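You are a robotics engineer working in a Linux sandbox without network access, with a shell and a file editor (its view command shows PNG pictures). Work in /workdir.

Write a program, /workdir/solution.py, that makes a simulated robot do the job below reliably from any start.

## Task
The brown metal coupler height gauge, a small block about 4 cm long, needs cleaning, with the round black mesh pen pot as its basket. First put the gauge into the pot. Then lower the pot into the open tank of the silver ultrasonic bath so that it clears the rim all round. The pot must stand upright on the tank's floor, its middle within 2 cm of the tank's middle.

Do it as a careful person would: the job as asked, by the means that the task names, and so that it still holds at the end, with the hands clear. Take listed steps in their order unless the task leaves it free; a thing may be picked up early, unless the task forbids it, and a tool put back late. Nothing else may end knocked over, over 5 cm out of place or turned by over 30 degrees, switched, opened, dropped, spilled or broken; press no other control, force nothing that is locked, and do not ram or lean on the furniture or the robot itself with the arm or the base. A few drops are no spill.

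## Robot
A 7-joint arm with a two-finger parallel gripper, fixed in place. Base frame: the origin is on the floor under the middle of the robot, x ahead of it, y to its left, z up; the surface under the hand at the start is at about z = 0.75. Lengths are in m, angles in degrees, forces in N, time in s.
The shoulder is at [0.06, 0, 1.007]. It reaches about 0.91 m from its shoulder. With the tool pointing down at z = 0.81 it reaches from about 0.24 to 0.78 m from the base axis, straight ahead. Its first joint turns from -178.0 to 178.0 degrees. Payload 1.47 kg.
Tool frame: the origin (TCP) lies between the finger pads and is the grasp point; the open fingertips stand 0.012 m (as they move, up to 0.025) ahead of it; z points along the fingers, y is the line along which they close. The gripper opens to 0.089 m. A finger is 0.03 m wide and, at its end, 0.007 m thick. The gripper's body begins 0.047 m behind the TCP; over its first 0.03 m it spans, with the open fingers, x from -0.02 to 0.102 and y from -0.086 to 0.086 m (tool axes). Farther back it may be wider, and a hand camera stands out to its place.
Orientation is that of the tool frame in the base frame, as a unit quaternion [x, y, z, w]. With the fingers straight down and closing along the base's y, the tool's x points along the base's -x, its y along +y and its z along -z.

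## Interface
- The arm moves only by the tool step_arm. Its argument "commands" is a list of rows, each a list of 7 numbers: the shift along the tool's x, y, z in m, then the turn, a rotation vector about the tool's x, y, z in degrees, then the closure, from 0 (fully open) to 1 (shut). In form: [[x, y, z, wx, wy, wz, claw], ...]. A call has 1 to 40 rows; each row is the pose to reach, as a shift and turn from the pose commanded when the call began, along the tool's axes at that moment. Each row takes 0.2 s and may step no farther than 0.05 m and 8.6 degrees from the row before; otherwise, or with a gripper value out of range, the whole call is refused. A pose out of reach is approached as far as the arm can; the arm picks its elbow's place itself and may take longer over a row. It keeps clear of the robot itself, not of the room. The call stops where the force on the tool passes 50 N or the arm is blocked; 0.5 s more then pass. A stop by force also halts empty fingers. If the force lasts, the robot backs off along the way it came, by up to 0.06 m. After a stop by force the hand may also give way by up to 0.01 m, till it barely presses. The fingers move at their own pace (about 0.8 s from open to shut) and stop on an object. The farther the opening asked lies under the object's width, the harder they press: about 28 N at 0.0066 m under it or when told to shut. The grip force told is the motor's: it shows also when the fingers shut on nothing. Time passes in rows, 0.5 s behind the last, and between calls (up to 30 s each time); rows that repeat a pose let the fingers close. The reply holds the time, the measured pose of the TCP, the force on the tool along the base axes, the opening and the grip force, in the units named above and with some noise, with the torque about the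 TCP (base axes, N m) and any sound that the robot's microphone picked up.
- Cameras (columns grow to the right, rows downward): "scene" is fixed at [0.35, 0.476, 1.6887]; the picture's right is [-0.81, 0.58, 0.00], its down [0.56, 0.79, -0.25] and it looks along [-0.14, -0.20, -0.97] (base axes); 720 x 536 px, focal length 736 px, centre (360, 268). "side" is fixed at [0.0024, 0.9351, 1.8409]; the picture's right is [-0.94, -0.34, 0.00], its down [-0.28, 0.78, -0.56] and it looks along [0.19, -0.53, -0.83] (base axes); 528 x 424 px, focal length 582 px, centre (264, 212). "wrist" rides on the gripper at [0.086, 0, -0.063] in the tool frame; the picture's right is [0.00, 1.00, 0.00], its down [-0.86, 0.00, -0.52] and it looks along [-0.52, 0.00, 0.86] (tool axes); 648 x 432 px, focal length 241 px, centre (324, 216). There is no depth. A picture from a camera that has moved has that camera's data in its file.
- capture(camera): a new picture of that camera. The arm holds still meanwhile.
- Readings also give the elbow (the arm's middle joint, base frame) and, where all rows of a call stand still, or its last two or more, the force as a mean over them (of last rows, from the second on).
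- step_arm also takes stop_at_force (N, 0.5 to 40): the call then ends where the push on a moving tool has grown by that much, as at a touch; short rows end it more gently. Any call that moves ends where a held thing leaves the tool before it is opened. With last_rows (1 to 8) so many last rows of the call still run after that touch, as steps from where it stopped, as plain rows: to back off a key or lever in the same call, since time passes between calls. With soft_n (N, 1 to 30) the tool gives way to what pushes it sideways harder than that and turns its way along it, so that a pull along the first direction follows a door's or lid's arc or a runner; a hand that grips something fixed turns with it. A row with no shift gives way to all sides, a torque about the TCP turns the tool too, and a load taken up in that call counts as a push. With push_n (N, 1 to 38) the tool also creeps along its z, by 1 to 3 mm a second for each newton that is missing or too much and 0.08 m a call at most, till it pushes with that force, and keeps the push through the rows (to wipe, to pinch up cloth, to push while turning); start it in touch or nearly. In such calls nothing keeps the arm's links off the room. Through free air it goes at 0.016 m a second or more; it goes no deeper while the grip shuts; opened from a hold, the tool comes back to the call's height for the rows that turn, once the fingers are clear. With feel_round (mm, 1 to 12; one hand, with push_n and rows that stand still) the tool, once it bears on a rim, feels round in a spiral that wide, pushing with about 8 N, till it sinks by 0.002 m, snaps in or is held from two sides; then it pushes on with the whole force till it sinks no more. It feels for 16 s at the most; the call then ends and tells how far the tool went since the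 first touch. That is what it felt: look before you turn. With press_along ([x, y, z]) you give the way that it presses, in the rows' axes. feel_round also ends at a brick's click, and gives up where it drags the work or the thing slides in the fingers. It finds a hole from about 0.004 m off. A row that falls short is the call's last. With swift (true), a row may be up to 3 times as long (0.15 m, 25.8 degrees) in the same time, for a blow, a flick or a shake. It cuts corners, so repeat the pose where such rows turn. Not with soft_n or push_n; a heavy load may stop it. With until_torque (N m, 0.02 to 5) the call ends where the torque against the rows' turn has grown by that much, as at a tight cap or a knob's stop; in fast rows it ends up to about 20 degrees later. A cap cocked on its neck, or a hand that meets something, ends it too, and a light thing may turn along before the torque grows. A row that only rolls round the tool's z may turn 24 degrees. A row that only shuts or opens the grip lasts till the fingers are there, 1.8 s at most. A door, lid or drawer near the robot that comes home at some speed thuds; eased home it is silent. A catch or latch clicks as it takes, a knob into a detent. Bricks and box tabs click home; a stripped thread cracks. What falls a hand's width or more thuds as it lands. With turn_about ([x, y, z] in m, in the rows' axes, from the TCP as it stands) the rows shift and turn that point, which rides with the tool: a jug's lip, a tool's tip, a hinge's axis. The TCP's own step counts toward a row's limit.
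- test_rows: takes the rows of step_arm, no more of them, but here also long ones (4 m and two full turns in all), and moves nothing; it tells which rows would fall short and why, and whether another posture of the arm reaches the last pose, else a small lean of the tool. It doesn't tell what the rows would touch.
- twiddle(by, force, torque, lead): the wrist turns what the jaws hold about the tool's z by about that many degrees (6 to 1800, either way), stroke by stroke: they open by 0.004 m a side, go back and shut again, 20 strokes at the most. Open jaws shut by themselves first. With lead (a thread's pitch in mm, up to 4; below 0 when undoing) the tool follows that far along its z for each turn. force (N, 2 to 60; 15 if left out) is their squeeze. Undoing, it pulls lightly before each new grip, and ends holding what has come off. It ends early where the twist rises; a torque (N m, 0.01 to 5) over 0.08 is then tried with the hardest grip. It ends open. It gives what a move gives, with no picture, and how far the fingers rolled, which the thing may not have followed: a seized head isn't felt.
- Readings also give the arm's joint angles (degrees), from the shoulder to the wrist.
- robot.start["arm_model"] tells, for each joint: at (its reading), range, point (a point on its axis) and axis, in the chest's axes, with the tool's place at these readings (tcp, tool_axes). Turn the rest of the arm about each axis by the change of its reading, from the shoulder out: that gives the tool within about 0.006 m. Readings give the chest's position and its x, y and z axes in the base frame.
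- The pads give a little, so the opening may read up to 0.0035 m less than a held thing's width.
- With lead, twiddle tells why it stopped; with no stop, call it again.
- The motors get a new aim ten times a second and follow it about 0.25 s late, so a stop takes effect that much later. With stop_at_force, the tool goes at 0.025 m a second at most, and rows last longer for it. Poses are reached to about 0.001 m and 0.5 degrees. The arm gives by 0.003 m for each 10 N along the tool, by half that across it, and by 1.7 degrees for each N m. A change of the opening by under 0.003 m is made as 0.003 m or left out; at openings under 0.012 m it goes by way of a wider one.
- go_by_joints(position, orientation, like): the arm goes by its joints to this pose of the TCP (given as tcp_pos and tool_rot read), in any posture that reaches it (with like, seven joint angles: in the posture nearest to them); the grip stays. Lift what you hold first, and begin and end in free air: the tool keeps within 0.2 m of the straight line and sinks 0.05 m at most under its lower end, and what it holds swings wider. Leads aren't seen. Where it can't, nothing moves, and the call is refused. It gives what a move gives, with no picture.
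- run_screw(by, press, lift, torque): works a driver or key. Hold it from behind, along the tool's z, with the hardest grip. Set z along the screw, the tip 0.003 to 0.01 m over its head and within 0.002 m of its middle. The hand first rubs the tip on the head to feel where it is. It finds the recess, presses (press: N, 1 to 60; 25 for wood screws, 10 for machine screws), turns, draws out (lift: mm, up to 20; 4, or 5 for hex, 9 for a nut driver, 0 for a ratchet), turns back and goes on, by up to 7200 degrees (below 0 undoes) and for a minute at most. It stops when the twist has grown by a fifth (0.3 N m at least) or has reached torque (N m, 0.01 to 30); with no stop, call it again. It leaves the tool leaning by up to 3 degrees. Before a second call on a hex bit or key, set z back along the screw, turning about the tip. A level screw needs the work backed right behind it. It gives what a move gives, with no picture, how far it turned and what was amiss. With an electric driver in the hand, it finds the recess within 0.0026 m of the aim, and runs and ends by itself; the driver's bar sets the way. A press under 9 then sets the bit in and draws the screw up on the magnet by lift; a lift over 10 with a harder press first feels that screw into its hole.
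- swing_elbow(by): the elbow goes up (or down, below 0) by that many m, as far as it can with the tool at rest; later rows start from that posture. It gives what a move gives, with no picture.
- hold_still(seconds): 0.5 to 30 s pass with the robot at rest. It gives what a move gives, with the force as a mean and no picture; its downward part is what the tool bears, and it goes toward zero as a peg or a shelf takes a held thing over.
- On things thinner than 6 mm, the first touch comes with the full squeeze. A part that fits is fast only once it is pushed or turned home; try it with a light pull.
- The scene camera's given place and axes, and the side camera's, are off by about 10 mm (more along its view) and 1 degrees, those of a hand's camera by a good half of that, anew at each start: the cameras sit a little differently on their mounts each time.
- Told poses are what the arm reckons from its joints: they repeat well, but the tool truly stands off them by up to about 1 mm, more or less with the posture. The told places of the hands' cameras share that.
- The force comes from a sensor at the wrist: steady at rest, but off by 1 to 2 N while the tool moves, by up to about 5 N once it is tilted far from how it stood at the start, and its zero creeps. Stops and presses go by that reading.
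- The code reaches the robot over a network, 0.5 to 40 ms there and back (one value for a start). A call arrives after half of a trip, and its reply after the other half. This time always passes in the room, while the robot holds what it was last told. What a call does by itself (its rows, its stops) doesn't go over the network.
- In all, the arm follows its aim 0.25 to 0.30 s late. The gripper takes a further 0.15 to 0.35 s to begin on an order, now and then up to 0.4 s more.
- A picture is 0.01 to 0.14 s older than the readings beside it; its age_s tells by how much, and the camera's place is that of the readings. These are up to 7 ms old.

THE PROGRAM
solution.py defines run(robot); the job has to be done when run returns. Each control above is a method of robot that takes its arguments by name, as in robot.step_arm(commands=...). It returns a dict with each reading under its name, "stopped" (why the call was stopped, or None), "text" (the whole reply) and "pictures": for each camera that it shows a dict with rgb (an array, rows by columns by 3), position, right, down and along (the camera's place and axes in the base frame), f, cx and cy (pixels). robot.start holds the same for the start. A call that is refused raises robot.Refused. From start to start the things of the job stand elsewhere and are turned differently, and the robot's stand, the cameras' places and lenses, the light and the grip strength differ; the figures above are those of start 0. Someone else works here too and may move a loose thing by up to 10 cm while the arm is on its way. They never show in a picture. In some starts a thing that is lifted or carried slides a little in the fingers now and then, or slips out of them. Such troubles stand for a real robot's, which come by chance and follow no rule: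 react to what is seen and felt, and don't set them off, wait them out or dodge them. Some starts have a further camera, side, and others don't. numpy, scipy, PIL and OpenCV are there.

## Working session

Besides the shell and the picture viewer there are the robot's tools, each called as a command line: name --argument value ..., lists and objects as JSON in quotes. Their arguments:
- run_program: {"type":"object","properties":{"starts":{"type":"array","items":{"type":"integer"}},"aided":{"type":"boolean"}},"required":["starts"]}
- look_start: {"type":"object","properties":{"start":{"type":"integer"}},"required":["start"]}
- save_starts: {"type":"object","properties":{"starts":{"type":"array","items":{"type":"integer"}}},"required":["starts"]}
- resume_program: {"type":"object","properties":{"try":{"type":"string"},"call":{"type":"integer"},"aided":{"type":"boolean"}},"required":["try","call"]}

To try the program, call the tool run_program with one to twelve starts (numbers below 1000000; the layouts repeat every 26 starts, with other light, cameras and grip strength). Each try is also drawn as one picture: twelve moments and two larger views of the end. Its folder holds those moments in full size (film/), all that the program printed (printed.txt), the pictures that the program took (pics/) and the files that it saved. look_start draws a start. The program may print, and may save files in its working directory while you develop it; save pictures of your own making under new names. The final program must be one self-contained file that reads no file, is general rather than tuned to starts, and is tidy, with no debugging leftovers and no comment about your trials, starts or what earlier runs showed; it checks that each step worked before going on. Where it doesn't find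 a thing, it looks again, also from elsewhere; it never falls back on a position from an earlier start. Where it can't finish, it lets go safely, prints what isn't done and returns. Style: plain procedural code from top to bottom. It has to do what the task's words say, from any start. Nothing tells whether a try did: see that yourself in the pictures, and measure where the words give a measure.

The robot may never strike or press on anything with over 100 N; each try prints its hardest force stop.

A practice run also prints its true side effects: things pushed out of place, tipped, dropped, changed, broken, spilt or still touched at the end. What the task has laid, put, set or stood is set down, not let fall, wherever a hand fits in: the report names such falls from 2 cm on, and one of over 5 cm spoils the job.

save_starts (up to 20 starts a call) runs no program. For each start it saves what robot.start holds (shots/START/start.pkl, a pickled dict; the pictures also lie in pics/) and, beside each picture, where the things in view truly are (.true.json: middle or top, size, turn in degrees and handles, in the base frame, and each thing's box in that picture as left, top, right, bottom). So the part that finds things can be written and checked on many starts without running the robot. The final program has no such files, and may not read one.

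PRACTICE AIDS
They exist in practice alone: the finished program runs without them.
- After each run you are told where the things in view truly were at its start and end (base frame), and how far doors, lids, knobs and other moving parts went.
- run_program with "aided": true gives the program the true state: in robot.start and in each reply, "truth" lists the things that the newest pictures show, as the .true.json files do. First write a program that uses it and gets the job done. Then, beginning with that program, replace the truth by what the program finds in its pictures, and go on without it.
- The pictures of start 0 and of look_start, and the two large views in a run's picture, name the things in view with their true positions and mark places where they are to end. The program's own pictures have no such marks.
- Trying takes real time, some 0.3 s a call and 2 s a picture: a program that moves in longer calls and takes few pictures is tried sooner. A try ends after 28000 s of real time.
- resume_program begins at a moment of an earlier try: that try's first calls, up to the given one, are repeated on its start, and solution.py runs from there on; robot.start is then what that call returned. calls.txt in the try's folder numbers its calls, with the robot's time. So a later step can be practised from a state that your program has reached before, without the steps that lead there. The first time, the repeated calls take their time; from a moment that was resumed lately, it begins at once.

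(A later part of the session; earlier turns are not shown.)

run_program --starts '[0,1,11,12,14,23]' --aided true

```text
start 0: the program ran to its end; ended at 77 s after 47 calls; force stops 0; side effects: none; picture: runs/010_start0/film.png
truly, at the start (base frame, m): brown height gauge middle [0.241, 0.53, 0.756], turned 62.0 degrees; pen pot middle [0.22, 0.393, 0.799], turned -4.0 degrees; bath top [0.395, 0.358, 0.81], turned -84.0 degrees; ultrasonic bath middle [0.395, 0.358, 0.84], turned -84.0 degrees; ultrasonic bath timer knob middle [0.303, 0.314, 0.782], turned to 0.0 degrees (shut 0.0, open 270.0); flat wagon middle [0.11, 0.37, 0.772], turned -90.0 degrees; ultrasonic bath power button middle [0.316, 0.254, 0.776], slid to -0.0 (shut 0.0, open 0.002); goods van middle [0.11, 0.52, 0.787], turned -90.0 degrees; wheelset middle [0.034, 0.415, 0.768], turned -59.0 degrees; wheelset middle [0.044, 0.474, 0.768], turned -102.0 degrees; wheelset middle [0.036, 0.492, 0.768], turned -86.0 degrees; wash bottle middle [0.429, 0.605, 0.855], turned 180.0 degrees; ultrasonic bath cord middle [0.525, 0.507, 0.779]; ultrasonic bath plug middle [0.577, 0.54, 0.86], turned -90.0 degrees
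truly, at the end (base frame, m): brown height gauge middle [0.407, 0.355, 0.82], turned 90.0 degrees; pen pot middle [0.395, 0.358, 0.859], turned 32.0 degrees; bath top [0.395, 0.358, 0.81], turned -84.0 degrees; ultrasonic bath middle [0.395, 0.358, 0.84], turned -84.0 degrees; ultrasonic bath timer knob middle [0.303, 0.314, 0.782], turned to 0.0 degrees (shut 0.0, open 270.0); ultrasonic bath plug middle [0.577, 0.54, 0.86], turned -90.0 degrees; ultrasonic bath cord middle [0.525, 0.507, 0.779]; wash bottle middle [0.429, 0.605, 0.855], turned 180.0 degrees; throttle plug middle [0.577, 0.65, 0.86], turned -90.0 degrees; flat wagon middle [0.11, 0.37, 0.772], turned -90.0 degrees; goods van middle [0.11, 0.52, 0.787], turned -90.0 degrees
truly, parts that move: ultrasonic bath timer knob turns from 0 (shut) to 270 (open) degrees: 0 at the start, 0 to 0 on the way, 0 at the end; ultrasonic bath power button slides from 0 (shut) to 2 (open) mm: -0 at the start, -0 to -0 on the way, -0 at the end; label printer power button slides from 0 (shut) to 2 (open) mm: -0 at the start, -0 to -0 on the way, -0 at the end; throttle power key slides from 0 (shut) to 2 (open) mm: -0 at the start, -0 to -0 on the way, -0 at the end; direction slider slides from 0 (shut) to 18 (open) mm: 18 at the start, 18 to 18 on the way, 18 at the end; goods van axle turns from 0 (shut) to 360 (open) degrees: -0 at the start, -0 to -0 on the way, -0 at the end; goods van axle turns from 0 (shut) to 360 (open) degrees: -0 at the start, -0 to -0 on the way, -0 at the end
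grip 0.034 0.012028281882894232
g110 [0.242, 0.53, 0.889, -118.289, -2.783, -5.403] 0.034  | g [0.241, 0.53, 0.756] 62.0 0 p [0.22, 0.393, 0.799] 0
g45 [0.241, 0.532, 0.827, -117.777, -2.797, -5.571] 0.034  | g [0.241, 0.53, 0.756] 62.0 0 p [0.22, 0.393, 0.799] 0
down [0.242, 0.531, 0.781, -117.777, -2.464, -5.237] 0.034  | g [0.241, 0.53, 0.756] 62.0 0 p [0.22, 0.393, 0.799] 0
shut [0.242, 0.531, 0.781, -117.777, -2.957, -4.864] 0.0104  | g [0.241, 0.53, 0.756] 62.0 0 p [0.22, 0.393, 0.799] 0
held [0.241, 0.532, 0.801, -118.289, -2.921, -5.619] 0.0104  | g [0.241, 0.53, 0.777] 62.0 1 p [0.22, 0.393, 0.799] 0
overpot [0.22, 0.392, 0.894, -109.95, 0.479, -0.084] 0.0104  | g [0.22, 0.392, 0.869] 70.0 6 p [0.22, 0.393, 0.799] 0
in [0.22, 0.393, 0.824, -109.95, -0.281, -0.197] 0.0104  | g [0.22, 0.392, 0.869] 70.0 6 p [0.22, 0.393, 0.799] 0
potview [0.278, 0.36, 0.947, -29.811, -12.659, 7.414] 0.0887  | g [0.227, 0.384, 0.76] 54.0 0 p [0.22, 0.393, 0.799] 0
p60 [0.22, 0.393, 0.895, -30.269, -0.221, 0.06] 0.0887  | g [0.227, 0.384, 0.76] 54.0 0 p [0.22, 0.393, 0.799] 0
round [0.22, 0.394, 0.835, -30.269, -0.221, 0.06] 0.0887  | g [0.227, 0.384, 0.76] 54.0 0 p [0.22, 0.393, 0.799] 0
shut [0.22, 0.394, 0.835, -29.907, -0.192, 0.17] 0.0796  | g [0.227, 0.384, 0.76] 54.0 0 p [0.22, 0.393, 0.799] 0
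overbath [0.395, 0.357, 1.035, 5.845, 0.103, 0.235] 0.0796  | g [0.407, 0.354, 0.96] 90.0 0 p [0.396, 0.357, 0.999] 0
lower [0.395, 0.357, 0.924, 5.845, 0.109, 0.12] 0.0796  | g [0.407, 0.354, 0.96] 90.0 0 p [0.396, 0.357, 0.999] 0
down [0.395, 0.359, 0.895, 5.845, 0.349, -0.097] 0.0796 stopped in row 9: the force on the tool changed by | g [0.407, 0.354, 0.96] 90.0 0 p [0.396, 0.357, 0.999] 0
final [0.444, 0.321, 1.013, -29.915, -8.715, 5.18] 0.0887  | g [0.407, 0.355, 0.82] 90.0 0 p [0.395, 0.358, 0.859] 0

start 1: the program ran to its end; ended at 78 s after 48 calls; force stops 0; side effects: none; picture: runs/010_start1/film.png
truly, at the start (base frame, m): brown height gauge middle [0.308, 0.388, 0.756], turned -48.0 degrees; pen pot middle [0.26, 0.53, 0.799], turned -57.0 degrees; bath top [0.447, 0.465, 0.81], turned -90.0 degrees; flat wagon middle [0.16, 0.42, 0.772], turned -90.0 degrees; goods van middle [0.16, 0.57, 0.787], turned -90.0 degrees; wheelset middle [0.084, 0.465, 0.768], turned -59.0 degrees; wheelset middle [0.094, 0.524, 0.768], turned -102.0 degrees; wheelset middle [0.086, 0.542, 0.768], turned -86.0 degrees; ultrasonic bath timer knob middle [0.351, 0.431, 0.782], turned to 0.0 degrees (shut 0.0, open 270.0); ultrasonic bath power button middle [0.357, 0.37, 0.776], slid to -0.0 (shut 0.0, open 0.002); ultrasonic bath middle [0.447, 0.465, 0.84], turned -90.0 degrees; open wagon middle [0.01, 0.68, 0.785], turned -90.0 degrees; direction slider middle [0.101, 0.76, 0.815], slid to 0.018 (shut 0.0, open 0.018); throttle power key middle [0.141, 0.77, 0.81], slid to -0.0 (shut 0.0, open 0.002)
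truly, at the end (base frame, m): brown height gauge middle [0.431, 0.464, 0.82], turned 0.0 degrees; pen pot middle [0.447, 0.465, 0.859], turned -7.0 degrees; bath top [0.447, 0.465, 0.81], turned -90.0 degrees; ultrasonic bath middle [0.447, 0.465, 0.84], turned -90.0 degrees; ultrasonic bath timer knob middle [0.351, 0.431, 0.782], turned to 0.0 degrees (shut 0.0, open 270.0); ultrasonic bath power button middle [0.357, 0.37, 0.776], slid to -0.0 (shut 0.0, open 0.002); ultrasonic bath plug middle [0.627, 0.59, 0.86], turned -90.0 degrees; wash bottle middle [0.479, 0.655, 0.855], turned 180.0 degrees; ultrasonic bath cord middle [0.589, 0.584, 0.774]; throttle plug middle [0.627, 0.7, 0.86], turned -90.0 degrees; flat wagon middle [0.16, 0.42, 0.772], turned -90.0 degrees; goods van middle [0.16, 0.57, 0.787], turned -90.0 degrees; throttle cord middle [0.425, 0.741, 0.761]
truly, parts that move: ultrasonic bath timer knob turns from 0 (shut) to 270 (open) degrees: 0 at the start, 0 to 0 on the way, 0 at the end; ultrasonic bath power button slides from 0 (shut) to 2 (open) mm: -0 at the start, -0 to -0 on the way, -0 at the end; direction slider slides from 0 (shut) to 18 (open) mm: 18 at the start, 18 to 18 on the way, 18 at the end; throttle power key slides from 0 (shut) to 2 (open) mm: -0 at the start, -0 to -0 on the way, -0 at the end; label printer power button slides from 0 (shut) to 2 (open) mm: -0 at the start, -0 to -0 on the way, -0 at the end
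grip 0.034 0.010379252768647401
g110 [0.304, 0.389, 0.893, -48.35, 15.674, -10.065] 0.034  | g [0.308, 0.388, 0.756] -48.0 0 p [0.26, 0.53, 0.799] 0
g45 [0.304, 0.389, 0.829, -47.831, 15.877, -10.188] 0.034  | g [0.308, 0.388, 0.756] -48.0 0 p [0.26, 0.53, 0.799] 0
down [0.305, 0.389, 0.784, -47.937, 15.748, -9.897] 0.034  | g [0.308, 0.388, 0.756] -48.0 0 p [0.26, 0.53, 0.799] 0
shut [0.305, 0.389, 0.784, -47.937, 15.748, -9.897] 0.0104  | g [0.308, 0.388, 0.756] -48.0 0 p [0.26, 0.53, 0.799] 0
held [0.304, 0.389, 0.804, -47.937, 15.898, -9.838] 0.0104  | g [0.307, 0.388, 0.776] -48.0 0 p [0.26, 0.53, 0.799] 0
overpot [0.261, 0.531, 0.894, -50.055, -0.201, -0.159] 0.0104  | g [0.256, 0.534, 0.866] -51.0 19 p [0.26, 0.53, 0.799] 0
in [0.26, 0.53, 0.824, -50.055, -0.256, -0.007] 0.0104  | g [0.256, 0.534, 0.866] -51.0 19 p [0.26, 0.53, 0.799] 0
potview [0.304, 0.478, 0.947, -49.978, -9.867, 11.19] 0.0884  | g [0.25, 0.542, 0.76] -50.0 0 p [0.26, 0.53, 0.799] 0
p60 [0.26, 0.53, 0.894, -50.055, 0.256, 0.007] 0.0884  | g [0.25, 0.542, 0.76] -50.0 0 p [0.26, 0.53, 0.799] 0
round [0.259, 0.531, 0.835, -50.158, -0.256, -0.007] 0.0884  | g [0.25, 0.542, 0.76] -50.0 0 p [0.26, 0.53, 0.799] 0
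shut [0.259, 0.531, 0.835, -50.158, -0.256, -0.007] 0.0792  | g [0.25, 0.542, 0.76] -50.0 0 p [0.26, 0.53, 0.799] 0
overbath [0.447, 0.466, 1.036, 0.344, 0.114, 0.115] 0.0792  | g [0.432, 0.466, 0.96] 1.0 0 p [0.448, 0.466, 0.999] 0
lower [0.446, 0.465, 0.925, 0.115, -0.115, -0.0] 0.0792  | g [0.432, 0.466, 0.96] 1.0 0 p [0.448, 0.466, 0.999] 0
down [0.447, 0.466, 0.896, 0.115, -0.114, -0.115] 0.0792 stopped in row 10: the force on the tool changed b | g [0.432, 0.466, 0.96] 1.0 0 p [0.448, 0.466, 0.999] 0
final [0.479, 0.409, 1.013, -49.992, -6.213, 7.581] 0.0888  | g [0.431, 0.464, 0.82] 0.0 0 p [0.447, 0.465, 0.859] 0

start 11: the program ran to its end; ended at 117 s after 76 calls; force stops 0; side effects: none; picture: runs/010_start11/film.png
truly, at the start (base frame, m): brown height gauge middle [0.242, 0.633, 0.756], turned -4.0 degrees; pen pot middle [0.254, 0.555, 0.799], turned -164.0 degrees; bath top [0.472, 0.405, 0.81], turned -102.0 degrees; flat wagon middle [0.16, 0.42, 0.772], turned -90.0 degrees; wheelset middle [0.084, 0.465, 0.768], turned -59.0 degrees; goods van middle [0.16, 0.57, 0.787], turned -90.0 degrees; wheelset middle [0.094, 0.524, 0.768], turned -102.0 degrees; wheelset middle [0.086, 0.542, 0.768], turned -86.0 degrees; ultrasonic bath timer knob middle [0.371, 0.393, 0.782], turned to 0.0 degrees (shut 0.0, open 270.0); ultrasonic bath power button middle [0.364, 0.332, 0.776], slid to -0.0 (shut 0.0, open 0.002); ultrasonic bath middle [0.472, 0.405, 0.84], turned -102.0 degrees; track rubber middle [-0.13, 0.46, 0.76], turned -75.0 degrees; open wagon middle [0.01, 0.68, 0.785], turned -90.0 degrees; direction slider middle [0.101, 0.76, 0.815], slid to 0.018 (shut 0.0, open 0.018)
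truly, at the end (base frame, m): brown height gauge middle [0.469, 0.406, 0.82], turned 140.0 degrees; pen pot middle [0.473, 0.406, 0.859], turned -27.0 degrees; bath top [0.472, 0.405, 0.81], turned -102.0 degrees; ultrasonic bath middle [0.472, 0.405, 0.84], turned -102.0 degrees; ultrasonic bath timer knob middle [0.371, 0.393, 0.782], turned to 0.0 degrees (shut 0.0, open 270.0); flat wagon middle [0.16, 0.42, 0.772], turned -90.0 degrees; ultrasonic bath plug middle [0.627, 0.59, 0.86], turned -90.0 degrees; wash bottle middle [0.479, 0.655, 0.855], turned 180.0 degrees; ultrasonic bath cord middle [0.607, 0.539, 0.779]; goods van middle [0.16, 0.57, 0.787], turned -90.0 degrees; wheelset middle [0.084, 0.465, 0.768], turned -59.0 degrees; wheelset middle [0.094, 0.524, 0.768], turned -102.0 degrees; wheelset middle [0.086, 0.542, 0.768], turned -86.0 degrees; throttle plug middle [0.627, 0.7, 0.86], turned -90.0 degrees
truly, parts that move: ultrasonic bath timer knob turns from 0 (shut) to 270 (open) degrees: 0 at the start, 0 to 0 on the way, 0 at the end; ultrasonic bath power button slides from 0 (shut) to 2 (open) mm: -0 at the start, -0 to -0 on the way, -0 at the end; direction slider slides from 0 (shut) to 18 (open) mm: 18 at the start, 18 to 18 on the way, 18 at the end; label printer power button slides from 0 (shut) to 2 (open) mm: -0 at the start, -0 to -0 on the way, -0 at the end; throttle power key slides from 0 (shut) to 2 (open) mm: -0 at the start, -0 to -0 on the way, -0 at the end; speed knob turns from 0 (shut) to 270 (open) degrees: 0 at the start, 0 to 0 on the way, 0 at the end; open wagon axle turns from 0 (shut) to 360 (open) degrees: -0 at the start, -0 to -0 on the way, -0 at the end; goods van axle turns from 0 (shut) to 360 (open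) degrees: -0 at the start, -0 to -0 on the way, -0 at the end
, 0.66, 0.782, -168.042, -5.906, -0.849] 0.0343  | g [0.276, 0.659, 0.756] -4.0 0 p [0.254, 0.555, 0.799] 0
shut [0.278, 0.66, 0.782, -168.042, -5.906, -0.849] 0.0101  | g [0.276, 0.659, 0.756] -4.0 0 p [0.254, 0.555, 0.799] 0
held [0.276, 0.659, 0.801, -168.042, -5.619, -1.396] 0.0101  | g [0.275, 0.659, 0.775] 12.0 1 p [0.254, 0.555, 0.799] 0
overpot [0.269, 0.622, 0.894, -168.864, -3.925, -1.073] 0.0 stopped in row 8: the held thing left the tool; th | g [0.274, 0.662, 0.756] 10.0 0 p [0.254, 0.555, 0.799] 0
lost [0.269, 0.623, 0.994, -168.864, -3.925, -1.073] 0.0339  | g [0.274, 0.662, 0.756] 10.0 0 p [0.254, 0.555, 0.799] 0
grip 0.034 0.009425385298533435
g110 [0.275, 0.662, 0.891, -169.777, -5.374, 0.9] 0.0339  | g [0.274, 0.662, 0.756] 10.0 0 p [0.254, 0.555, 0.799] 0
g45 [0.274, 0.662, 0.825, -170.349, -5.893, -1.073] 0.0339  | g [0.274, 0.662, 0.756] 10.0 0 p [0.254, 0.555, 0.799] 0
down [0.276, 0.662, 0.782, -169.777, -5.874, -1.216] 0.0339  | g [0.274, 0.662, 0.756] 10.0 0 p [0.254, 0.555, 0.799] 0
shut [0.276, 0.662, 0.782, -169.777, -5.874, -1.216] 0.0101  | g [0.274, 0.662, 0.756] 10.0 0 p [0.254, 0.555, 0.799] 0
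held [0.275, 0.662, 0.801, -170.349, -5.893, -1.073] 0.0101  | g [0.274, 0.662, 0.776] 10.0 0 p [0.254, 0.555, 0.799] 0
overpot [0.254, 0.554, 0.893, -169.902, -0.144, 0.332] 0.0101  | g [0.256, 0.555, 0.868] 10.0 6 p [0.254, 0.555, 0.799] 0
in [0.254, 0.555, 0.823, -169.902, 0.01, -0.114] 0.0097  | g [0.256, 0.555, 0.868] 10.0 6 p [0.254, 0.555, 0.799] 0
potview [0.196, 0.522, 0.946, -150.078, 12.648, 7.425] 0.0885  | g [0.257, 0.557, 0.76] 3.0 0 p [0.254, 0.555, 0.799] 0
p60 [0.255, 0.555, 0.895, -150.093, 0.14, -0.081] 0.0885  | g [0.257, 0.557, 0.76] 3.0 0 p [0.254, 0.555, 0.799] 0
round [0.254, 0.554, 0.835, -150.093, 0.14, -0.081] 0.0885  | g [0.257, 0.557, 0.76] 3.0 0 p [0.254, 0.555, 0.799] 0
shut [0.254, 0.555, 0.835, -150.093, 0.14, -0.081] 0.0776  | g [0.257, 0.557, 0.76] 3.0 0 p [0.254, 0.555, 0.799] 0
overbath [0.472, 0.406, 1.034, -11.934, -0.204, 0.252] 0.0772  | g [0.468, 0.407, 0.956] 140.0 0 p [0.472, 0.406, 0.995] 0
lower [0.471, 0.405, 0.925, -12.048, 0.024, 0.228] 0.0772  | g [0.468, 0.407, 0.956] 140.0 0 p [0.472, 0.406, 0.995] 0
down [0.473, 0.406, 0.898, -12.048, 0.012, 0.114] 0.0772 stopped in row 9: the force on the tool changed by | g [0.468, 0.407, 0.956] 140.0 0 p [0.472, 0.406, 0.995] 0
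final [0.392, 0.369, 1.013, -149.863, 8.811, 5.223] 0.0889  | g [0.469, 0.406, 0.82] 140.0 0 p [0.473, 0.406, 0.859] 0

start 12: the program ran to its end; ended at 82 s after 49 calls; force stops 0; side effects: none; picture: runs/010_start12/film.png
truly, at the start (base frame, m): brown height gauge middle [0.398, 0.669, 0.756], turned 148.0 degrees; pen pot middle [0.34, 0.396, 0.799], turned 169.0 degrees; bath top [0.497, 0.465, 0.81], turned -90.0 degrees; ultrasonic bath power button middle [0.407, 0.37, 0.776], slid to -0.0 (shut 0.0, open 0.002)
truly, at the end (base frame, m): brown height gauge middle [0.487, 0.47, 0.82], turned -165.0 degrees; pen pot middle [0.497, 0.465, 0.859], turned 169.0 degrees; bath top [0.497, 0.465, 0.81], turned -90.0 degrees; ultrasonic bath middle [0.497, 0.465, 0.84], turned -90.0 degrees; ultrasonic bath plug middle [0.677, 0.59, 0.86], turned -90.0 degrees; wash bottle middle [0.529, 0.655, 0.855], turned 180.0 degrees; ultrasonic bath timer knob middle [0.401, 0.431, 0.782], turned to 0.0 degrees (shut 0.0, open 270.0); ultrasonic bath cord middle [0.639, 0.584, 0.774]; throttle plug middle [0.677, 0.7, 0.86], turned -90.0 degrees; throttle cord middle [0.475, 0.741, 0.761]; label printer plug middle [0.677, 0.81, 0.86], turned -90.0 degrees; flat wagon middle [0.21, 0.42, 0.772], turned -90.0 degrees; label printer power button middle [0.423, 0.825, 0.833], slid to -0.0 (shut 0.0, open 0.002); goods van middle [0.21, 0.57, 0.787], turned -90.0 degrees; label printer cord middle [0.643, 0.819, 0.775]; label printer middle [0.51, 0.86, 0.815], turned -90.0 degrees
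truly, parts that move: ultrasonic bath power button slides from 0 (shut) to 2 (open) mm: -0 at the start, -0 to -0 on the way, -0 at the end; ultrasonic bath timer knob turns from 0 (shut) to 270 (open) degrees: 0 at the start, 0 to 0 on the way, 0 at the end; throttle power key slides from 0 (shut) to 2 (open) mm: -0 at the start, -0 to -0 on the way, -0 at the end; direction slider slides from 0 (shut) to 18 (open) mm: 18 at the start, 18 to 18 on the way, 18 at the end; label printer power button slides from 0 (shut) to 2 (open) mm: -0 at the start, -0 to -0 on the way, -0 at the end; speed knob turns from 0 (shut) to 270 (open) degrees: 0 at the start, 0 to 0 on the way, 0 at the end
grip 0.034 0.018321844658376035
g110 [0.394, 0.666, 0.893, -32.145, 16.025, 3.282] 0.0336  | g [0.398, 0.669, 0.756] 148.0 0 p [0.34, 0.396, 0.799] 0
g45 [0.394, 0.667, 0.828, -32.002, 15.59, 2.228] 0.0336  | g [0.398, 0.669, 0.756] 148.0 0 p [0.34, 0.396, 0.799] 0
down [0.394, 0.666, 0.783, -32.002, 15.59, 2.228] 0.0336  | g [0.398, 0.669, 0.756] 148.0 0 p [0.34, 0.396, 0.799] 0
shut [0.394, 0.666, 0.783, -32.002, 15.59, 2.228] 0.0102  | g [0.398, 0.669, 0.756] 148.0 0 p [0.34, 0.396, 0.799] 0
held [0.394, 0.667, 0.803, -31.97, 15.201, 1.741] 0.0102  | g [0.397, 0.669, 0.776] 147.0 0 p [0.34, 0.396, 0.799] 0
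overpot [0.34, 0.396, 0.894, 0.115, 0.229, 0.115] 0.0102  | g [0.336, 0.396, 0.867] 178.0 15 p [0.34, 0.396, 0.799] 0
in [0.34, 0.396, 0.824, 0.0, -0.344, 0.115] 0.0102  | g [0.336, 0.396, 0.867] 178.0 15 p [0.34, 0.396, 0.799] 0
potview [0.406, 0.396, 0.947, 0.116, -14.705, -0.015] 0.089  | g [0.33, 0.4, 0.76] -165.0 0 p [0.34, 0.396, 0.799] 0
p60 [0.34, 0.395, 0.895, -0.229, 0.0, 0.0] 0.089  | g [0.33, 0.4, 0.76] -165.0 0 p [0.34, 0.396, 0.799] 0
round [0.34, 0.396, 0.835, 0.344, -0.115, -0.0] 0.089  | g [0.33, 0.4, 0.76] -165.0 0 p [0.34, 0.396, 0.799] 0
shut [0.34, 0.396, 0.835, 0.344, -0.115, -0.0] 0.0784  | g [0.33, 0.4, 0.76] -165.0 0 p [0.34, 0.396, 0.799] 0
overbath [0.497, 0.465, 1.035, -0.229, 0.0, 0.115] 0.0784  | g [0.487, 0.47, 0.961] -165.0 0 p [0.497, 0.465, 0.999] 0
lower [0.497, 0.464, 0.925, 0.0, 0.0, -0.229] 0.0784  | g [0.487, 0.47, 0.961] -165.0 0 p [0.497, 0.465, 0.999] 0
down [0.498, 0.466, 0.895, 0.0, 0.0, -0.115] 0.0784 stopped in row 11: the force on the tool changed b | g [0.487, 0.47, 0.961] -165.0 0 p [0.497, 0.465, 0.999] 0
final [0.556, 0.464, 1.013, 0.0, -2.064, 7.338] 0.089  | g [0.487, 0.47, 0.82] -165.0 0 p [0.497, 0.465, 0.859] 0

start 14: the program ran to its end; ended at 83 s after 49 calls; force stops 0; side effects: none; picture: runs/010_start14/film.png
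truly, at the start (base frame, m): brown height gauge middle [0.265, 0.559, 0.756], turned 114.0 degrees; pen pot middle [0.253, 0.376, 0.799], turned -168.0 degrees; bath top [0.447, 0.465, 0.81], turned -90.0 degrees; track rubber middle [-0.13, 0.46, 0.76], turned -75.0 degrees; wheelset middle [0.084, 0.465, 0.768], turned -59.0 degrees; wheelset middle [0.086, 0.542, 0.768], turned -86.0 degrees; wheelset middle [0.094, 0.524, 0.768], turned -102.0 degrees; open wagon middle [0.01, 0.68, 0.785], turned -90.0 degrees; flat wagon middle [0.16, 0.42, 0.772], turned -90.0 degrees; goods van middle [0.16, 0.57, 0.787], turned -90.0 degrees; direction slider middle [0.101, 0.76, 0.815], slid to 0.018 (shut 0.0, open 0.018)
truly, at the end (base frame, m): brown height gauge middle [0.253, 0.377, 0.76], turned 111.0 degrees; pen pot middle [0.252, 0.378, 0.799], turned -166.0 degrees; bath top [0.447, 0.465, 0.81], turned -90.0 degrees; ultrasonic bath middle [0.447, 0.465, 0.84], turned -90.0 degrees; ultrasonic bath timer knob middle [0.351, 0.431, 0.782], turned to 0.0 degrees (shut 0.0, open 270.0); goods van middle [0.16, 0.57, 0.787], turned -90.0 degrees; ultrasonic bath power button middle [0.357, 0.37, 0.776], slid to -0.0 (shut 0.0, open 0.002); wash bottle middle [0.479, 0.655, 0.855], turned 180.0 degrees; flat wagon middle [0.16, 0.42, 0.772], turned -90.0 degrees; wheelset middle [0.094, 0.524, 0.768], turned -102.0 degrees; ultrasonic bath plug middle [0.627, 0.59, 0.86], turned -90.0 degrees; wheelset middle [0.086, 0.542, 0.768], turned -86.0 degrees; wheelset middle [0.084, 0.465, 0.768], turned -59.0 degrees; label printer power button middle [0.373, 0.825, 0.833], slid to -0.0 (shut 0.0, open 0.002); throttle power key middle [0.141, 0.77, 0.81], slid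 to -0.0 (shut 0.0, open 0.002); throttle cord middle [0.425, 0.741, 0.761]
truly, parts that move: direction slider slides from 0 (shut) to 18 (open) mm: 18 at the start, 18 to 18 on the way, 18 at the end; ultrasonic bath timer knob turns from 0 (shut) to 270 (open) degrees: 0 at the start, 0 to 0 on the way, 0 at the end; ultrasonic bath power button slides from 0 (shut) to 2 (open) mm: -0 at the start, -0 to -0 on the way, -0 at the end; label printer power button slides from 0 (shut) to 2 (open) mm: -0 at the start, -0 to -0 on the way, -0 at the end; throttle power key slides from 0 (shut) to 2 (open) mm: -0 at the start, -0 to -0 on the way, -0 at the end; goods van axle turns from 0 (shut) to 360 (open) degrees: -0 at the start, -0 to -0 on the way, -0 at the end; flat wagon axle turns from 0 (shut) to 360 (open) degrees: -0 at the start, -0 to -0 on the way, -0 at the end; goods van axle turns from 0 (shut) to 360 (open) degrees: -0 at the start, -0 to -0 on the way, -0 at the end
grip 0.034 0.028399626866970396
g110 [0.265, 0.558, 0.889, -246.014, 0.13, -0.221] 0.0344  | g [0.265, 0.559, 0.756] 114.0 0 p [0.253, 0.376, 0.799] 0
g45 [0.265, 0.559, 0.824, -246.014, -0.192, 0.125] 0.0344  | g [0.265, 0.559, 0.756] 114.0 0 p [0.253, 0.376, 0.799] 0
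down [0.265, 0.559, 0.78, -246.014, -0.034, 0.158] 0.0344  | g [0.265, 0.559, 0.756] 114.0 0 p [0.253, 0.376, 0.799] 0
shut [0.265, 0.559, 0.78, -246.014, -0.034, 0.158] 0.0104  | g [0.265, 0.559, 0.756] 114.0 0 p [0.253, 0.376, 0.799] 0
held [0.264, 0.559, 0.8, -246.014, 0.034, -0.158] 0.0104  | g [0.265, 0.56, 0.776] 114.0 0 p [0.253, 0.376, 0.799] 0
overpot [0.253, 0.376, 0.893, -249.637, 0.384, 0.151] 0.0104  | g [0.253, 0.377, 0.87] 110.0 0 p [0.253, 0.376, 0.799] 0
in [0.253, 0.375, 0.83, -250.209, -0.16, -0.028] 0.0 stopped in row 14: the held thing left the tool; t | g [0.253, 0.377, 0.87] 110.0 0 p [0.253, 0.376, 0.799] 0
potview [0.252, 0.443, 0.946, -270.0, 0.406, -15.034] 0.0887  | g [0.253, 0.375, 0.76] 109.0 0 p [0.253, 0.376, 0.799] 0
p60 [0.253, 0.376, 0.896, -269.676, 0.0, -0.162] 0.0887  | g [0.253, 0.375, 0.76] 109.0 0 p [0.253, 0.376, 0.799] 0
round [0.253, 0.376, 0.834, -270.081, -0.162, 0.162] 0.0887  | g [0.253, 0.375, 0.76] 109.0 0 p [0.253, 0.376, 0.799] 0
shut [0.253, 0.376, 0.834, -270.081, -0.162, 0.162] 0.0779  | g [0.253, 0.375, 0.76] 109.0 0 p [0.253, 0.376, 0.799] 0
overbath [0.254, 0.376, 0.894, -270.0, -0.081, 0.243] 0.0 stopped in row 5: the held thing left the tool; th | g [0.253, 0.377, 0.76] 111.0 0 p [0.252, 0.378, 0.799] 0
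lost [0.254, 0.376, 1.08, -270.0, -0.081, 0.243] 0.034  | g [0.253, 0.377, 0.76] 111.0 0 p [0.252, 0.378, 0.799] 0
lostpot [0.31, 0.5, 1.1, -60.257, 0.0, 0.0] 0.034  | g [0.253, 0.377, 0.76] 111.0 0 p [0.252, 0.378, 0.799] 0

start 23: the program ran to its end; ended at 95 s after 56 calls; force stops 0; side effects: none; picture: runs/010_start23/film.png
truly, at the start (base frame, m): brown height gauge middle [0.319, 0.559, 0.756], turned -104.0 degrees; pen pot middle [0.25, 0.47, 0.799], turned 69.0 degrees; bath top [0.447, 0.465, 0.81], turned -90.0 degrees; flat wagon middle [0.16, 0.42, 0.772], turned -90.0 degrees; goods van middle [0.16, 0.57, 0.787], turned -90.0 degrees; ultrasonic bath timer knob middle [0.351, 0.431, 0.782], turned to 0.0 degrees (shut 0.0, open 270.0); wheelset middle [0.084, 0.465, 0.768], turned -59.0 degrees; wheelset middle [0.094, 0.524, 0.768], turned -102.0 degrees; ultrasonic bath middle [0.447, 0.465, 0.84], turned -90.0 degrees; wheelset middle [0.086, 0.542, 0.768], turned -86.0 degrees; ultrasonic bath power button middle [0.357, 0.37, 0.776], slid to -0.0 (shut 0.0, open 0.002); wash bottle middle [0.479, 0.655, 0.855], turned 180.0 degrees; direction slider middle [0.101, 0.76, 0.815], slid to 0.018 (shut 0.0, open 0.018); throttle power key middle [0.141, 0.77, 0.81], slid to -0.0 (shut 0.0, open 0.002); open wagon middle [0.01, 0.68, 0.785], turned -90.0 degrees
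truly, at the end (base frame, m): brown height gauge middle [0.439, 0.465, 0.82], turned 10.0 degrees; pen pot middle [0.447, 0.466, 0.859], turned 165.0 degrees; bath top [0.447, 0.465, 0.81], turned -90.0 degrees; ultrasonic bath middle [0.447, 0.465, 0.84], turned -90.0 degrees; ultrasonic bath timer knob middle [0.351, 0.431, 0.782], turned to 0.0 degrees (shut 0.0, open 270.0); ultrasonic bath plug middle [0.627, 0.59, 0.86], turned -90.0 degrees; wash bottle middle [0.479, 0.655, 0.855], turned 180.0 degrees; flat wagon middle [0.16, 0.42, 0.772], turned -90.0 degrees; ultrasonic bath cord middle [0.589, 0.584, 0.774]; goods van middle [0.16, 0.57, 0.787], turned -90.0 degrees; throttle plug middle [0.627, 0.7, 0.86], turned -90.0 degrees; wheelset middle [0.084, 0.465, 0.768], turned -59.0 degrees; wheelset middle [0.094, 0.524, 0.768], turned -102.0 degrees; throttle cord middle [0.425, 0.741, 0.761]; wheelset middle [0.086, 0.542, 0.768], turned -86.0 degrees
truly, parts that move: ultrasonic bath timer knob turns from 0 (shut) to 270 (open) degrees: 0 at the start, 0 to 0 on the way, 0 at the end; ultrasonic bath power button slides from 0 (shut) to 2 (open) mm: -0 at the start, -0 to -0 on the way, -0 at the end; direction slider slides from 0 (shut) to 18 (open) mm: 18 at the start, 18 to 18 on the way, 18 at the end; throttle power key slides from 0 (shut) to 2 (open) mm: -0 at the start, -0 to -0 on the way, -0 at the end; label printer power button slides from 0 (shut) to 2 (open) mm: -0 at the start, -0 to -0 on the way, -0 at the end; speed knob turns from 0 (shut) to 270 (open) degrees: 0 at the start, 0 to 0 on the way, 0 at the end; goods van axle turns from 0 (shut) to 360 (open) degrees: -0 at the start, -0 to -0 on the way, -0 at the end; goods van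 axle turns from 0 (shut) to 360 (open) degrees: -0 at the start, -0 to -0 on the way, -0 at the end
grip 0.052 0.0009715384933938545
g110 [0.317, 0.558, 0.888, -1.734, 14.823, -0.684] 0.0519  | g [0.319, 0.559, 0.756] -104.0 0 p [0.25, 0.47, 0.799] 0
g45 [0.317, 0.558, 0.823, -2.312, 14.822, -0.529] 0.0519  | g [0.3, 0.616, 0.756] -107.0 0 p [0.25, 0.47, 0.799] 0
grip 0.034 0.01216346223075776
g110 [0.297, 0.618, 0.891, -90.568, 5.321, -6.026] 0.0339  | g [0.297, 0.625, 0.756] -108.0 0 p [0.25, 0.47, 0.799] 0
grip 0.034 0.01031365689656455
g110 [0.297, 0.626, 0.89, -100.154, -1.177, -5.917] 0.0339  | g [0.297, 0.625, 0.756] -108.0 0 p [0.25, 0.47, 0.799] 0
g45 [0.298, 0.626, 0.826, -100.154, -1.25, -5.829] 0.0339  | g [0.297, 0.625, 0.756] -108.0 0 p [0.25, 0.47, 0.799] 0
down [0.297, 0.627, 0.781, -99.669, -0.755, -6.039] 0.0339  | g [0.297, 0.625, 0.756] -108.0 0 p [0.25, 0.47, 0.799] 0
shut [0.297, 0.627, 0.781, -99.669, -0.755, -6.039] 0.0109  | g [0.297, 0.625, 0.756] -108.0 0 p [0.25, 0.47, 0.799] 0
held [0.298, 0.626, 0.802, -100.154, -1.264, -5.99] 0.0109  | g [0.296, 0.624, 0.777] -100.0 1 p [0.25, 0.47, 0.799] 0
overpot [0.25, 0.47, 0.893, -99.978, 0.0, 0.0] 0.0105  | g [0.25, 0.47, 0.866] -100.0 6 p [0.25, 0.47, 0.799] 0
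in [0.25, 0.47, 0.824, -99.978, -0.161, 0.014] 0.0105  | g [0.25, 0.47, 0.866] -100.0 6 p [0.25, 0.47, 0.799] 0
potview [0.238, 0.405, 0.946, -99.901, 2.747, 14.768] 0.0889  | g [0.251, 0.478, 0.76] -85.0 0 p [0.25, 0.47, 0.799] 0
p60 [0.25, 0.47, 0.895, -99.978, -0.088, -0.074] 0.0889  | g [0.251, 0.478, 0.76] -85.0 0 p [0.25, 0.47, 0.799] 0
round [0.25, 0.47, 0.835, -99.978, -0.249, -0.06] 0.0889  | g [0.251, 0.478, 0.76] -85.0 0 p [0.25, 0.47, 0.799] 0
shut [0.25, 0.47, 0.836, -99.978, 0.074, -0.088] 0.0784  | g [0.251, 0.478, 0.76] -85.0 0 p [0.25, 0.47, 0.799] 0
overbath [0.446, 0.466, 1.034, 0.0, -0.229, 0.344] 0.078  | g [0.438, 0.466, 0.959] 12.0 1 p [0.446, 0.466, 0.997] 1
lower [0.447, 0.465, 0.925, 0.0, 0.229, 0.115] 0.0772  | g [0.438, 0.466, 0.959] 12.0 1 p [0.446, 0.466, 0.997] 1
down [0.447, 0.466, 0.899, -0.458, -0.343, 0.231] 0.0772 stopped in row 9: the force on the tool changed by | g [0.438, 0.466, 0.959] 12.0 1 p [0.446, 0.466, 0.997] 1
final [0.419, 0.392, 1.014, -99.932, 1.577, 9.714] 0.0889  | g [0.439, 0.465, 0.82] 10.0 0 p [0.447, 0.466, 0.859] 0
```

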